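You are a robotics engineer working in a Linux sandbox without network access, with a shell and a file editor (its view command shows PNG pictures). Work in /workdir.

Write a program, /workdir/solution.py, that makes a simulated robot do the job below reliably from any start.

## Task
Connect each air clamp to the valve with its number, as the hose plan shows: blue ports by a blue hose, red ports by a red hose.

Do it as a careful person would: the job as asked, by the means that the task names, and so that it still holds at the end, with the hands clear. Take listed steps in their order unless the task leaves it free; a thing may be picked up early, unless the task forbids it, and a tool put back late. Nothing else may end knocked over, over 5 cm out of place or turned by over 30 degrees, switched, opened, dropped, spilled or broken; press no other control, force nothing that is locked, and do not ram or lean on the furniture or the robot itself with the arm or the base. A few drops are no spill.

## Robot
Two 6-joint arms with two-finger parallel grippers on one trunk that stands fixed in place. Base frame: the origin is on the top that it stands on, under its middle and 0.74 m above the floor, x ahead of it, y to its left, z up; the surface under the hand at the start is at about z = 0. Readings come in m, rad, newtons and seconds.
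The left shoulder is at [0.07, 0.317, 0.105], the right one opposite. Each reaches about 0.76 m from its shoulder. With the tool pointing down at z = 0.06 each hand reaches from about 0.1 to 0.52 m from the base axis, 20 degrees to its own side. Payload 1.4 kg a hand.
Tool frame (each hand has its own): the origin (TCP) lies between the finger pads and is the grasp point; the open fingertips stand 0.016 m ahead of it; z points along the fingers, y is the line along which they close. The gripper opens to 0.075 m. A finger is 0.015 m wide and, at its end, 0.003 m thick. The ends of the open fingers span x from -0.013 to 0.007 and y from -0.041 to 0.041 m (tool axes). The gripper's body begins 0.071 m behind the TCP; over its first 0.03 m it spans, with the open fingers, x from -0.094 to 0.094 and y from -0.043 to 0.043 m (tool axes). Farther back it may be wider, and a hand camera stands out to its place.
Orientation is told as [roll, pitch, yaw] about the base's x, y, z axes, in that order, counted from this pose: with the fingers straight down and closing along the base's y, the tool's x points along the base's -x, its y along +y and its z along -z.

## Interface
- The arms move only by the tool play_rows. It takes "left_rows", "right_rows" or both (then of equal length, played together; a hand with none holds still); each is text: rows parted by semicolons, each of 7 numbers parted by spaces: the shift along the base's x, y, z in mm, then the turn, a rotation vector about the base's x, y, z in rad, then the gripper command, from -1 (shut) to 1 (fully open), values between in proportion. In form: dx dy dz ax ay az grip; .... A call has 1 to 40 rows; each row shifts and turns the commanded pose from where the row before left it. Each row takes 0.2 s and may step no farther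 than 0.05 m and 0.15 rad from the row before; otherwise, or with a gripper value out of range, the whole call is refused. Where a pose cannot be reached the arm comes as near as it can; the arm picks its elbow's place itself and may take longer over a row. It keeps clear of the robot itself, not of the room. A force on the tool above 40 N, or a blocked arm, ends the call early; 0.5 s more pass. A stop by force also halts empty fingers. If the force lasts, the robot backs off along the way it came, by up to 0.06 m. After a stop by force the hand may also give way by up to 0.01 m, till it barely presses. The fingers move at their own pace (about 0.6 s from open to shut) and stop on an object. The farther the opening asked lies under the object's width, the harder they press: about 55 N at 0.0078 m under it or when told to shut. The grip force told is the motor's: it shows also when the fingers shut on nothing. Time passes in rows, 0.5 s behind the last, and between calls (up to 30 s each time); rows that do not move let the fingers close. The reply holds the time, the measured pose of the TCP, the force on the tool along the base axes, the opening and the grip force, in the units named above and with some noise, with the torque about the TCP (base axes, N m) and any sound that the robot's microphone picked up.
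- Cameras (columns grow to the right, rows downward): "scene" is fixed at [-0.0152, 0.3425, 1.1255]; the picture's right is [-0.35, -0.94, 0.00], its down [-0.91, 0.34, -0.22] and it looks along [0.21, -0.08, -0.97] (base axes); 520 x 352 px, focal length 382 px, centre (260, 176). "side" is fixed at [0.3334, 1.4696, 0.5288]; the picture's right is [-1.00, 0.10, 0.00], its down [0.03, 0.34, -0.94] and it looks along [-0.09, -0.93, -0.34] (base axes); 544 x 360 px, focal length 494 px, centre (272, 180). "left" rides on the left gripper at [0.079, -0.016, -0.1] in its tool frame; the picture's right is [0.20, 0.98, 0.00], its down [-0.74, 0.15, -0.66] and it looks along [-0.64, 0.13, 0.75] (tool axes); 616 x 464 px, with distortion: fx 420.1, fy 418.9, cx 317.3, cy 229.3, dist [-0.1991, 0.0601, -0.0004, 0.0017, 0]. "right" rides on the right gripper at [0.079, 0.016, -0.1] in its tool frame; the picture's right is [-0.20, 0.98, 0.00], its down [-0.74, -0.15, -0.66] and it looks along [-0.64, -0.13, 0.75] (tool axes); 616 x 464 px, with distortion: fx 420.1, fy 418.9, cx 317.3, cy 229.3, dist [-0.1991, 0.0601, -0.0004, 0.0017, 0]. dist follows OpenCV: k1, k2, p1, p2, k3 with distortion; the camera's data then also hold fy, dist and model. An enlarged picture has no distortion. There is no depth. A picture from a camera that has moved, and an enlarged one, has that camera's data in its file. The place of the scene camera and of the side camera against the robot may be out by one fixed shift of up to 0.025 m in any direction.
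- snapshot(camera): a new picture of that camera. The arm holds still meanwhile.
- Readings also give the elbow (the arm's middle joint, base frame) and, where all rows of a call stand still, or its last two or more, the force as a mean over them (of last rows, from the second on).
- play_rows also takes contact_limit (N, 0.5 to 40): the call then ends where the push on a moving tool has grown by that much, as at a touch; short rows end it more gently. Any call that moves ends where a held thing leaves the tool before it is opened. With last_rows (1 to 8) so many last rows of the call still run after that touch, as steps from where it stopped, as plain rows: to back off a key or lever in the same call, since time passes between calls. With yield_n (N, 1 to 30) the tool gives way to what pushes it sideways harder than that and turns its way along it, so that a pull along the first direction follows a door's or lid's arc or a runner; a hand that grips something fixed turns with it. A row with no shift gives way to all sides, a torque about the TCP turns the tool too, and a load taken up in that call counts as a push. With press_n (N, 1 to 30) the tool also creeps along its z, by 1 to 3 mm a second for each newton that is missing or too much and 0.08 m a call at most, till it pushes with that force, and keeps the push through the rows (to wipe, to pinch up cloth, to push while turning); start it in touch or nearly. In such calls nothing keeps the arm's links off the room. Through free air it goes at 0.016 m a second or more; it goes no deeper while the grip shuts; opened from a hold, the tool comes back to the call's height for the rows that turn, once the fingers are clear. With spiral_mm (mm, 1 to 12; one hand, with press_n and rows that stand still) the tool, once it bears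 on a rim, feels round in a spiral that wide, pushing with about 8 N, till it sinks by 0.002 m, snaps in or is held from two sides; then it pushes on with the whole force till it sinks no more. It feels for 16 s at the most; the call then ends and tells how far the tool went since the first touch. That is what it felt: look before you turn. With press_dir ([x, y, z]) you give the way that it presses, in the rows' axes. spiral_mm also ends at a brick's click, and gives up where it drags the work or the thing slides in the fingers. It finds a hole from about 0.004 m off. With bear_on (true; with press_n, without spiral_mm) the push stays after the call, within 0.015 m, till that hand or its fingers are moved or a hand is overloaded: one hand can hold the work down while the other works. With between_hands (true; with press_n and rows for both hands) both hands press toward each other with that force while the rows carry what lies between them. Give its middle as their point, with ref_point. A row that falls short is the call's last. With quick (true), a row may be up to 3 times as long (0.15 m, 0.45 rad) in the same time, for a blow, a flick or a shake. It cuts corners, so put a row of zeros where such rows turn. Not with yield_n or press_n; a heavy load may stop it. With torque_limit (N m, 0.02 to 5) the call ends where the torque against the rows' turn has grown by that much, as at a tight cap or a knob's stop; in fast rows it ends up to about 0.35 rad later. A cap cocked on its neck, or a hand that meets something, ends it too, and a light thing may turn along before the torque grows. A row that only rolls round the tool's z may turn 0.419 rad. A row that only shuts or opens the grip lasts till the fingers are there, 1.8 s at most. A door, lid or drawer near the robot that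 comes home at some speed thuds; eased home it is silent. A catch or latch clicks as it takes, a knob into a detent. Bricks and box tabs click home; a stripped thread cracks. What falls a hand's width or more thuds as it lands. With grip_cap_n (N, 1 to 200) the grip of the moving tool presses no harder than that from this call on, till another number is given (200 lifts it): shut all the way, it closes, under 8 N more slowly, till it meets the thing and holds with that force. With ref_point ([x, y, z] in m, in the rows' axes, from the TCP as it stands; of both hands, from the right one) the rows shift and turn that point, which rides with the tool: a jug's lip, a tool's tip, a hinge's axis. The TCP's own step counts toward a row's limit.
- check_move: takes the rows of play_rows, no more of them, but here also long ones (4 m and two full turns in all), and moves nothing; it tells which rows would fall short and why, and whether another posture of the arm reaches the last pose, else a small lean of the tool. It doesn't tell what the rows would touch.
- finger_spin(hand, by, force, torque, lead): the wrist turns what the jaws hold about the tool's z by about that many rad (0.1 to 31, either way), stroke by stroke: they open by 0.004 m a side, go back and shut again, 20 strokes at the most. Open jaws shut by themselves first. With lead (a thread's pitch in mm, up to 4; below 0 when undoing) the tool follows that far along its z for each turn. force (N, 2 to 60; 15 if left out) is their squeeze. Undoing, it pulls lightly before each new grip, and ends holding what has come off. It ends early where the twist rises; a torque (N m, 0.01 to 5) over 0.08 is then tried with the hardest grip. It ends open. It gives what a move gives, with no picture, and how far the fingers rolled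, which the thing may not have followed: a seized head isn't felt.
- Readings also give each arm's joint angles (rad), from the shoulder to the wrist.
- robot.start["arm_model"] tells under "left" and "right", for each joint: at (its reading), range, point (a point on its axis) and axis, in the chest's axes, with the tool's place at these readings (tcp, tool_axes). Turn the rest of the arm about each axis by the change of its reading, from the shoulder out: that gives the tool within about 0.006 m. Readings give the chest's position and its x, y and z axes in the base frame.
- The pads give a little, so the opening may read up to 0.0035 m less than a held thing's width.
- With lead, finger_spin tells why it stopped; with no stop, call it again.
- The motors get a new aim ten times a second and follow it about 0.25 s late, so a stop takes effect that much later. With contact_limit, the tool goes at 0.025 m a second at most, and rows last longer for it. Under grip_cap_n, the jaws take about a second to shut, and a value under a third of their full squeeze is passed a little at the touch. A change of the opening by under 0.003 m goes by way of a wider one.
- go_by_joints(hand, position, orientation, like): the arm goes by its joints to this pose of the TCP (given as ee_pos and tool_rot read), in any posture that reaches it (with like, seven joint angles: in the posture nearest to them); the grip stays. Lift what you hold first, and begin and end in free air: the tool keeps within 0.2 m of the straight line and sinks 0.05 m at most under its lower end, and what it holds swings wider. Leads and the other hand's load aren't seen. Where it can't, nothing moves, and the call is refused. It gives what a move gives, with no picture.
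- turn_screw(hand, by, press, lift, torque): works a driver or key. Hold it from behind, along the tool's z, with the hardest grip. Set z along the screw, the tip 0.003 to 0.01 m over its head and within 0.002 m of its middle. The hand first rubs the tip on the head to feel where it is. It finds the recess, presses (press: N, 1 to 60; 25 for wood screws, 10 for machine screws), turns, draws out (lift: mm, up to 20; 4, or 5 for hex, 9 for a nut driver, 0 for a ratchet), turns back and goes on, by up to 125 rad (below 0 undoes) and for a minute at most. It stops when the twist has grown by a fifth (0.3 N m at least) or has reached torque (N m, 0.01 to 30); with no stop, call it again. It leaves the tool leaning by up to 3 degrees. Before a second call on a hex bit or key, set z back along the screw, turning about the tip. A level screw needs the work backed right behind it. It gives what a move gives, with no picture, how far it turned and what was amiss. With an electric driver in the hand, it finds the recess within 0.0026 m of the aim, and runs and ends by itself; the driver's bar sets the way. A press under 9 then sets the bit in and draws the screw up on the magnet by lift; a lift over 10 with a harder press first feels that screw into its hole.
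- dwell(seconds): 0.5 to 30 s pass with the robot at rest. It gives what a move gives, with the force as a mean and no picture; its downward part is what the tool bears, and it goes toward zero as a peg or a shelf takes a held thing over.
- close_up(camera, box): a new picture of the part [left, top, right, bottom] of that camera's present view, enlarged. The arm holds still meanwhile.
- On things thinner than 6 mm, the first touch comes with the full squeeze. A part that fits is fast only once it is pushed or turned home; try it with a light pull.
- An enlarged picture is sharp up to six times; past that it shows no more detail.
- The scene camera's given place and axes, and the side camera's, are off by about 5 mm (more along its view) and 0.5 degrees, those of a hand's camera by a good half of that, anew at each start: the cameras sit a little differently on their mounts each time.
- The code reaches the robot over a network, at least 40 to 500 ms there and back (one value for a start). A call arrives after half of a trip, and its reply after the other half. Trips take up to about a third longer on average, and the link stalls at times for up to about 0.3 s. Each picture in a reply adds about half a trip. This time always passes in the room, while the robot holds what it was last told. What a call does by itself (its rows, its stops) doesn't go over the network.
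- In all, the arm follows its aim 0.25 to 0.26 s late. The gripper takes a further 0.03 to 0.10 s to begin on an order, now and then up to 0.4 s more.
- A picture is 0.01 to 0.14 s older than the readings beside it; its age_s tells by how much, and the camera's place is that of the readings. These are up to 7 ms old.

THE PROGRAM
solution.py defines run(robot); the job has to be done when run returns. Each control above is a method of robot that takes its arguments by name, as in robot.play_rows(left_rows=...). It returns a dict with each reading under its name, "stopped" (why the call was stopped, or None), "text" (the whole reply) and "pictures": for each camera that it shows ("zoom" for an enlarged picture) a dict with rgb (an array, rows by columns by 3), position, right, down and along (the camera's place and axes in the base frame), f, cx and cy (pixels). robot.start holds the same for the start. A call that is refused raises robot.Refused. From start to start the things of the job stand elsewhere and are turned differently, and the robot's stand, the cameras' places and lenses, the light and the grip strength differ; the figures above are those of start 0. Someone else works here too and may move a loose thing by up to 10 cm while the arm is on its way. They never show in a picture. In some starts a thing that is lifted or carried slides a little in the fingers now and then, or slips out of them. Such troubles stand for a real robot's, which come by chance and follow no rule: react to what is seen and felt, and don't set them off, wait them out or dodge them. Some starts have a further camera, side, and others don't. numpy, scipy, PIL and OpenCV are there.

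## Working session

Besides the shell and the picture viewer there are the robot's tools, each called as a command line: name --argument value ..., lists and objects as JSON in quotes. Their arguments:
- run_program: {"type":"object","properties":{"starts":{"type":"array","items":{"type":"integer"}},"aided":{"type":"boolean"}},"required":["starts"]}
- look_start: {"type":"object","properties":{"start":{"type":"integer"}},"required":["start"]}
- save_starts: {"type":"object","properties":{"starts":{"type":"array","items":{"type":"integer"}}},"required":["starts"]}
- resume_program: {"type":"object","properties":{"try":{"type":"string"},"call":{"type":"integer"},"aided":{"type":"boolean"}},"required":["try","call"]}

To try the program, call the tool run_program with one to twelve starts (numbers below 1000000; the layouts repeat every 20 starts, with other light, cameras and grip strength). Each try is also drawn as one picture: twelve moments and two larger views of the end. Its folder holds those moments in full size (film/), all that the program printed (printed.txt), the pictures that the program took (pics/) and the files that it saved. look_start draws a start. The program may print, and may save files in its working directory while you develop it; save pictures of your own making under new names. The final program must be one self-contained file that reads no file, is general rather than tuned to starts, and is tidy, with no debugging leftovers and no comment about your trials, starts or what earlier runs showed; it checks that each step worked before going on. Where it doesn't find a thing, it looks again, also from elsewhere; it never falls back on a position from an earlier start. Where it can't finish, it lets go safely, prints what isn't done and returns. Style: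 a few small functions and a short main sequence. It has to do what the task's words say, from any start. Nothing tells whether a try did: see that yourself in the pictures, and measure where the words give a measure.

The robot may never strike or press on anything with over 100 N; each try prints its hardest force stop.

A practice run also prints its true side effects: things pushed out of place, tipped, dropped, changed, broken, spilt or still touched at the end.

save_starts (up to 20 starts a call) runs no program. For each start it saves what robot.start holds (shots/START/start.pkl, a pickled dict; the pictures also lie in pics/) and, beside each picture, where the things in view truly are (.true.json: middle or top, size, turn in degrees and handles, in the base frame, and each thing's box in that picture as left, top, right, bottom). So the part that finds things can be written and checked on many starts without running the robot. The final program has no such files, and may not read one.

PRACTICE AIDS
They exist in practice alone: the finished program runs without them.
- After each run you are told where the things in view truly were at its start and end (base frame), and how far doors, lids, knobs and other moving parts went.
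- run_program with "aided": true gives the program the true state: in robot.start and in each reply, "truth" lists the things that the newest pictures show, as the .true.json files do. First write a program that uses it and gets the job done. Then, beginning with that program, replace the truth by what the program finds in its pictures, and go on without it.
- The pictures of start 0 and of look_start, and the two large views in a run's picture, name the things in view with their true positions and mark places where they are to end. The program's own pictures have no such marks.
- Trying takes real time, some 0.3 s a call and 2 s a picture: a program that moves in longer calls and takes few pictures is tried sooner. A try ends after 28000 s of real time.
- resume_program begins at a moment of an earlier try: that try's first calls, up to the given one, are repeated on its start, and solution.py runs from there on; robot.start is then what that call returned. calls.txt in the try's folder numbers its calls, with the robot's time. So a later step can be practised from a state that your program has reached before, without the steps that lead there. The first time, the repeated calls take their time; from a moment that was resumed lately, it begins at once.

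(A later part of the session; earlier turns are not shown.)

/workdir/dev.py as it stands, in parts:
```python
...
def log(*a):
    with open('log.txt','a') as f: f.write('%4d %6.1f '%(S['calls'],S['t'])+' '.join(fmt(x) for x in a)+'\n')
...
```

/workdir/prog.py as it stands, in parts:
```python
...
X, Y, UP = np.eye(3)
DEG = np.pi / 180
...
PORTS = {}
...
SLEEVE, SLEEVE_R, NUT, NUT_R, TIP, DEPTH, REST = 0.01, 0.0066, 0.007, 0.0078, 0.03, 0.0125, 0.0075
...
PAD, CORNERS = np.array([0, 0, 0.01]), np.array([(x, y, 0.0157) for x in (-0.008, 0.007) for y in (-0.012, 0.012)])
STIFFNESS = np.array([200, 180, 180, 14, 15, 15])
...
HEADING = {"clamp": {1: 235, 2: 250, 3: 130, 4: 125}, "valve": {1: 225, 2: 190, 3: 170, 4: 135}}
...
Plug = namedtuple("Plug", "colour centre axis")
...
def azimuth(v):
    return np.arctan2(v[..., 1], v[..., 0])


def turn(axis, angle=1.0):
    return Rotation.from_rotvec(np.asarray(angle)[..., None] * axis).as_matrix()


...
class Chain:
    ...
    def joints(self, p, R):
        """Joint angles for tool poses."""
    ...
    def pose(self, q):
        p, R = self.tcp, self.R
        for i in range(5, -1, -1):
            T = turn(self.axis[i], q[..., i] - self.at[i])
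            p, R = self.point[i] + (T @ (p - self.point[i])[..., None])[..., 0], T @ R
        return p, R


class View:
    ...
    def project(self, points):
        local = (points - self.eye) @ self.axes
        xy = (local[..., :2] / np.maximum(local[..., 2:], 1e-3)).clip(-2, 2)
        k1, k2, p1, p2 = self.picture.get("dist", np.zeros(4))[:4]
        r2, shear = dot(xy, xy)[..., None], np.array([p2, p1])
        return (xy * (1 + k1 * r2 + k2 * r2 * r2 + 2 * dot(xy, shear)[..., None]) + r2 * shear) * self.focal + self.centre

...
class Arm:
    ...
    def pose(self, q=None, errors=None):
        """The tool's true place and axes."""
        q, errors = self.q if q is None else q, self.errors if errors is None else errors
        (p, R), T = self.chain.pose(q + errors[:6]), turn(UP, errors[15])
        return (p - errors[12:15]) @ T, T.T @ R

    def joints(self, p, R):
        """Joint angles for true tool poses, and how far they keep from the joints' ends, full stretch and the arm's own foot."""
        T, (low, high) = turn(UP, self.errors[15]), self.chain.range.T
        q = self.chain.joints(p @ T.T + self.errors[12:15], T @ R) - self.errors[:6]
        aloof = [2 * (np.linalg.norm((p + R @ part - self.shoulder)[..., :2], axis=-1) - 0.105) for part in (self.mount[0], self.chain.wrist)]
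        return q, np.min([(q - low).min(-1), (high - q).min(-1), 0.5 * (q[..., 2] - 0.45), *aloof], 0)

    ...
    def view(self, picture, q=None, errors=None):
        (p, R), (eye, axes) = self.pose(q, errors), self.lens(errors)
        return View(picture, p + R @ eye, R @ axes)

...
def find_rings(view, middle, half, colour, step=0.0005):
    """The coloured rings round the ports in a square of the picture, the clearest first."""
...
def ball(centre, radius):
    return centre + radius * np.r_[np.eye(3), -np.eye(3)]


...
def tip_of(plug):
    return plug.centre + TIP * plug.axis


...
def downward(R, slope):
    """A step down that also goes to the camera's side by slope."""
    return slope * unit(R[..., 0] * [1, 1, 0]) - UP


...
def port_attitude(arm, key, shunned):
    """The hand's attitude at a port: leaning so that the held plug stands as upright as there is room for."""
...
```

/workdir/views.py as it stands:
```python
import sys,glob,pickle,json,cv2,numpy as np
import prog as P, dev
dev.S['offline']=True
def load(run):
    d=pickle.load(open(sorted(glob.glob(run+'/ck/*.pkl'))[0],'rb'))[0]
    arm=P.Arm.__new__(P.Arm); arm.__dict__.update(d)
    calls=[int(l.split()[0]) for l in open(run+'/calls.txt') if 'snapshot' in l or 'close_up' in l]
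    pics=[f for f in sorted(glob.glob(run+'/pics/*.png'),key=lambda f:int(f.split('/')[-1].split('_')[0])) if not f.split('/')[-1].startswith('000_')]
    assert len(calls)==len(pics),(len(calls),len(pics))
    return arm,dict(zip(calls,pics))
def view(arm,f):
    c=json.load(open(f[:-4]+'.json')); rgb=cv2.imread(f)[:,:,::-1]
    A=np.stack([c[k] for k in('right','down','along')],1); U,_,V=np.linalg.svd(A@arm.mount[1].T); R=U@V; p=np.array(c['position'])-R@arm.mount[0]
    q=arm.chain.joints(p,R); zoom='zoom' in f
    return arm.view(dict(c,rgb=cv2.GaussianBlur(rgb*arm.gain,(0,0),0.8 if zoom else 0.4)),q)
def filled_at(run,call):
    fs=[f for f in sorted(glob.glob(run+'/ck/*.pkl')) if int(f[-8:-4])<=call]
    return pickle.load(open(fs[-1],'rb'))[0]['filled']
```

```bash
cd /workdir && cat > t30.py <<'E'
import numpy as np, glob, re
from prog import *
import prog, views as V
# distances of camera / wrist from the shoulder axis at pushed aims that were / were not cut short
for run in sorted(glob.glob('runs/038*')):
    arm,_=V.load(run); L=[l for l in open(run+'/log.txt')]
    short={int(l.split()[0]):(int(l.split()[3]),int(re.search(r'can: row (\d+)',l).group(1))) for l in L if "meet the robot" in l}
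    ok=[];bad=[]
    for m in np.loadtxt(run+'/moves.txt'):
        if not m[2]: continue
        q0,q1=m[3:9],m[15:21]; c=int(m[0])
        if c in short:
            n,r=short[c]
            if r==1: continue
            q1=q0+(q1-q0)*(r-0.5)/n
        p,R=arm.pose(q1); d=[np.linalg.norm((p+R@part-arm.shoulder)[:2])*1000 for part in (arm.mount[0],arm.chain.wrist)]+[(p+R@arm.mount[0])[2]*1000,(p+R@arm.chain.wrist)[2]*1000,np.degrees(q1[2])]
        (bad if c in short else ok).append(np.round(d))
    print(run[-3:],'shoulder',(arm.shoulder*1000).round(),'ok min cam',sorted(ok,key=lambda d:d[0])[0],'wrist',sorted(ok,key=lambda d:d[1])[0],'BAD',*bad[:5])
arm,_=V.load('runs/038_start207')
for h in (130,110,100,185):
  prog.HEADING['clamp'][3]=h
  for s in (202,205,207):
    arm,_=V.load('runs/038_start%d'%s)
    out=[]
    for key,filled in ((('clamp',3,'red'),set()),(('clamp',3,'blue'),{('clamp',3,'red')}),(('clamp',2,'red'),set()),(('clamp',2,'blue'),{('clamp',2,'red')})):
        arm.filled=filled|{('clamp',4,'red'),('clamp',4,'blue')}; ax=turn(Y,62*DEG)@UP; arm.held=Plug('red',PAD+0.004*ax,ax)
        R=port_attitude(arm,key,[]); p=PORTS[key]-DEPTH*UP-R@tip_of(arm.held); q=arm.joints(p,R)[0]
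        place,axes=arm.pose(q+1e-4*np.eye(7,6,-1)); pads=place+axes@PAD
        q1=q+(pads[1:]-pads[0])@(24*downward(R,0.2))/1e-4/STIFFNESS; p1,R1=arm.pose(q1)
        out.append('h%.0f b%.0f aim %s'%(np.degrees(azimuth(R[:,0]))%360,np.degrees(np.arcsin(R[2,0])),np.round([np.linalg.norm((p1+R1@part-arm.shoulder)[:2])*1000 for part in (arm.mount[0],arm.chain.wrist)]+[(p1+R1@arm.mount[0])[2]*1000])))
    print(h,s,' | '.join(out))
E
python3 t30.py
```

```text
200 shoulder [-301.   48.   60.] ok min cam [155. 163.  61. 194. 148.] wrist [155. 163.  61. 194. 148.] BAD
201 shoulder [-309.   49.   63.] ok min cam [158. 167.  60. 194. 148.] wrist [158. 167.  60. 194. 148.] BAD
202 shoulder [-285.   57.   55.] ok min cam [ 71. 137.  26. 149. 163.] wrist [ 71. 137.  26. 149. 163.] BAD [113. 146.  28. 164. 163.] [ 73. 133.  26. 149. 164.] [114. 159.  41. 173. 158.]
203 shoulder [-287.   52.   55.] ok min cam [146. 149.  55. 191. 150.] wrist [146. 149.  55. 191. 150.] BAD
204 shoulder [-303.   52.   60.] ok min cam [124. 180.  37. 166. 157.] wrist [124. 180.  37. 166. 157.] BAD
205 shoulder [-297.   50.   63.] ok min cam [ 74. 142.  33. 155. 162.] wrist [ 90. 135.  29. 156. 162.] BAD [114. 151.  39. 173. 161.] [ 76. 140.  34. 155. 162.] [117. 153.  33. 168. 162.] [128. 153.  46. 182. 158.] [128. 148.  35. 173. 161.]
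206 shoulder [-295.   47.   59.] ok min cam [140. 151.  52. 184. 151.] wrist [140. 151.  52. 184. 151.] BAD
207 shoulder [-296.   53.   61.] ok min cam [ 77. 139.  38. 162. 160.] wrist [ 91. 134.  33. 161. 161.] BAD [113. 169.  56. 184. 155.] [123. 149.  49. 185. 159.] [131. 149.  42. 181. 159.] [131. 149.  43. 182. 159.] [122. 149.  33. 169. 161.]
208 shoulder [-295.   50.   59.] ok min cam [148. 157.  63. 195. 149.] wrist [148. 157.  63. 195. 149.] BAD
209 shoulder [-297.   49.   61.] ok min cam [150. 156.  56. 191. 149.] wrist [150. 156.  56. 191. 149.] BAD
130 202 h140 b-57 aim [ 79. 145.  34.] | h165 b-58 aim [108. 149.  35.] | h250 b-55 aim [132. 143.  52.] | h250 b-48 aim [153. 155.  75.]
130 205 h140 b-57 aim [ 79. 147.  34.] | h165 b-58 aim [102. 148.  34.] | h250 b-55 aim [138. 153.  51.] | h250 b-48 aim [158. 165.  74.]
130 207 h135 b-58 aim [ 76. 147.  35.] | h165 b-58 aim [104. 149.  35.] | h250 b-55 aim [138. 152.  52.] | h250 b-48 aim [158. 164.  75.]
110 202 h115 b-58 aim [ 79. 153.  38.] | h165 b-58 aim [108. 149.  35.] | h250 b-55 aim [132. 143.  52.] | h250 b-48 aim [153. 155.  75.]
110 205 h115 b-58 aim [ 85. 159.  39.] | h110 b-57 aim [ 88. 155.  42.] | h250 b-55 aim [138. 153.  51.] | h250 b-48 aim [158. 165.  74.]
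110 207 h115 b-58 aim [ 86. 160.  39.] | h110 b-57 aim [ 88. 154.  42.] | h250 b-55 aim [138. 152.  52.] | h250 b-48 aim [158. 164.  75.]
100 202 h100 b-55 aim [113. 182.  49.] | h100 b-47 aim [114. 184.  73.] | h250 b-55 aim [132. 143.  52.] | h250 b-48 aim [153. 155.  75.]
100 205 h100 b-55 aim [122. 190.  50.] | h100 b-47 aim [125. 192.  73.] | h250 b-55 aim [138. 153.  51.] | h250 b-48 aim [158. 165.  74.]
100 207 h100 b-55 aim [123. 190.  49.] | h100 b-47 aim [125. 192.  73.] | h250 b-55 aim [138. 152.  52.] | h250 b-48 aim [158. 164.  75.]
185 202 h185 b-58 aim [220. 227.  44.] | h185 b-58 aim [184. 195.  44.] | h250 b-55 aim [132. 143.  52.] | h250 b-48 aim [153. 155.  75.]
185 205 h185 b-58 aim [211. 223.  43.] | h185 b-58 aim [175. 191.  43.] | h250 b-55 aim [138. 153.  51.] | h250 b-48 aim [158. 165.  74.]
185 207 h185 b-58 aim [213. 226.  43.] | h185 b-58 aim [177. 193.  43.] | h250 b-55 aim [138. 152.  52.] | h250 b-48 aim [158. 164.  75.]
```

```bash
cd /workdir && cat > t31.py <<'E'
import sys,glob,re
want=sys.argv[2].split(',')
for run in sorted(glob.glob('runs/%s*'%sys.argv[1])):
    out={};k=None
    for l in open(run+'/log.txt'):
        w=l.split()
        if len(w)<3: continue
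        nums=lambda i=0:[round(float(x)) for x in re.findall(r'\[([^\]]*)\]',l)[i].split()]
        if w[2]=='=====': k=''.join(re.findall(r"'(\w)\w+', (\d), '(\w)",l)[0]); out.setdefault(k,'')
        elif not k: continue
        elif w[2]=='lying':
            import math; a=[float(x) for x in re.findall(r'\[([^\]]*)\]',l)[1].split()]; out[k]+=' (%d,%d)%d'%(*nums()[:2],math.degrees(math.atan2(a[1],a[0])))
        elif w[2]=='set': out[k]+=' set(%d,%d)%s'%(*nums()[:2],re.search(r'h-?\d+',l).group())
        elif w[2]=='ring': out[k]+=' '+re.search(r'h-?\d+',l).group()
    for h in want:
        if 'v'+h in out: print(run[-3:],h,out['c'+h][:150],'=>',out['v'+h][:20])
E
for h in 4b 1b 2r 3r; do python3 t31.py 03[678] $h; done
```

```text
105 4b  (48,-286)63 h125 =>  (2,-205)156 h135 h1
200 4b  (69,-282)100 set(20,-250)h50 (33,-234)54 h125 h125 set(-43,-232)h60 set(8,-245)h50 (21,-227)51 h125 => 
202 4b  (56,-294)98 set(79,-231)h50 h125 =>  (-48,-220)177 h135
203 4b  (61,-271)91 set(-2,-233)h60 (30,-245)20 h170 => 
205 4b  (49,-284)64 h175 =>  (5,-198)-13 h135
207 4b  (76,-297)94 set(20,-250)h50 (23,-241)53 h175 h175 =>  (39,-226)-13 h135
208 4b  (73,-276)84 set(0,-230)h60 h125 =>  (24,-206)-14 (33,-2
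209 4b  (77,-271)112 set(38,-232)h50 h125 =>  (0,-200)-15 (14,-20
200 1b  (68,238)-87 set(78,234)h-70 h-125 =>  (1,197)-178 set(-75
201 1b  (160,216)-29 set(138,232)h-40 h-125 =>  (28,331)71 h-145
202 1b  (72,274)-90 set(78,275)h-70 h-125 =>  (0,236)163 h-145
203 1b  (74,269)-76 h-125 =>  (-5,203)-175 set(-7
204 1b  (73,262)-80 h180 =>  (14,204)164 set(-63
205 1b  (76,260)-76 h-125 =>  (-6,204)-177 set(-7
206 1b  (59,270)-85 set(79,251)h-70 (83,242)-82 set(80,232)h-70 set(79,233)h-70 h-125 set(-40,234)h-90 (-73,202)-6 (-58,204)-9 (-58,205)-11 h-125 h-130 =>  (-51,263)161 h-145
207 1b  (71,276)-91 set(78,275)h-70 h-125 h-125 =>  (2,234)153 h-145
208 1b  (82,245)-90 set(98,236)h-70 h-125 =>  (8,200)170 set(-57,
209 1b  (41,302)-81 set(57,315)h-60 h-125 =>  (-12,258)158 h-145 
200 2r  (157,286)-103 set(101,248)h-60 (120,253)-49 h-110 =>  (-61,206)-21 (-46,2
201 2r  (173,279)-91 set(120,230)h-60 h-110 =>  (-46,200)5 (-46,200
202 2r  (183,300)-77 h-110 set(-99,239)h-100 h-110 h-110 h-110 =>  (-11,240)4 h-170
203 2r  (217,261)-89 set(137,236)h-70 h-110 h-110 h-110 h-110 =>  (28,214)-10 h-170
205 2r  (203,261)-108 set(140,230)h-60 (164,242)-42 h-110 =>  (12,200)9 (8,201)0 
206 2r  (206,262)-108 set(138,232)h-60 (160,241)-73 (160,238)-71 (160,237)-71 (160,236)-71 (161,236)-71 h-110 =>  (88,197)16 (107,217
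207 2r  (163,307)-74 set(98,253)h-60 h-110 h-110 =>  (2,217)-4 h-170
208 2r  (220,273)-96 set(138,253)h-60 (175,265)-43 h-110 =>  (27,219)0 h-170
209 2r  (132,274)-69 h-110 h-110 h-110 =>  (28,223)-6 h-170
202 3r  (154,-300)120 set(101,-230)h50 (171,-230)58 h140 h140 =>  (-24,-203)-9 (-21,-
205 3r  (181,-275)103 set(79,-252)h50 h140 =>  (32,-245)-1 h165
207 3r  (192,-290)90 set(78,-252)h50 set(29,-242)h50 (135,-279)29 h135 =>  (-12,-206)6 h165
```

```bash
cd /workdir && cat > t32.py <<'E'
import numpy as np, glob, re
from prog import *
import views as V
res={True:[],False:[]}
for run in sorted(glob.glob('runs/038*')):
    arm,pics=V.load(run)
    P=[cv2.imread(run+'/pics/000_left.png')[:,:,::-1]]+[cv2.imread(pics[c])[:,:,::-1] for c in sorted(pics)[:6]]
    b=np.max(P,0).max(2); free=cv2.blur(np.float32(b<np.percentile(b,[15,70]).mean()),(15,15))<0.3
    for c in [c for c in pics if 'left' in pics[c] and c>12][::2]:
        v=V.view(arm,pics[c]); F=V.filled_at(run,c)
        if v.eye[2]<0.25: continue
        for key,port in PORTS.items():
            px=v.project(ball(port,0.015)).astype(int)
            if (px<0).any() or (px>=[616,464]).any() or not free[px[:,1],px[:,0]].all(): continue
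            r=find_rings(v,port,0.008,key[2]); res[key in F].append((r[0][1] if r else 0,run[-3:],c,key))
for f in res:
    s=np.array([r[0] for r in res[f]]); print('filled' if f else 'empty',len(s),np.histogram(s,np.arange(0.25,1.01,0.05))[0],(s==0).sum())
print(sorted(res[True],key=lambda r:-r[0])[:8]); print(sorted(res[False],key=lambda r:r[0])[:8])
E
python3 t32.py
```

```text
filled 306 [ 0  5 11 31 59 50 80 68  2  0  0  0  0  0  0] 0
empty 385 [  0   0   0   0   1   5   9  18  16  22  40  60 121  45  48] 0
[(np.float32(0.67687863), '206', 567, ('clamp', 1, 'blue')), (np.float32(0.665512), '209', 309, ('clamp', 2, 'red')), (np.float32(0.6498419), '206', 398, ('clamp', 2, 'red')), (np.float32(0.6476629), '205', 286, ('clamp', 2, 'red')), (np.float32(0.6473017), '204', 155, ('clamp', 1, 'red')), (np.float32(0.6454916), '207', 419, ('clamp', 4, 'red')), (np.float32(0.6429455), '206', 249, ('clamp', 1, 'red')), (np.float32(0.6416529), '208', 308, ('clamp', 1, 'red'))]
[(np.float32(0.4926739), '205', 602, ('valve', 3, 'blue')), (np.float32(0.51664126), '203', 601, ('valve', 3, 'blue')), (np.float32(0.5217458), '203', 635, ('valve', 3, 'blue')), (np.float32(0.5304285), '206', 458, ('valve', 4, 'blue')), (np.float32(0.5337651), '203', 593, ('clamp', 3, 'red')), (np.float32(0.53599215), '203', 547, ('valve', 3, 'blue')), (np.float32(0.5563371), '203', 468, ('valve', 4, 'blue')), (np.float32(0.556854), '204', 206, ('clamp', 3, 'blue'))]
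```

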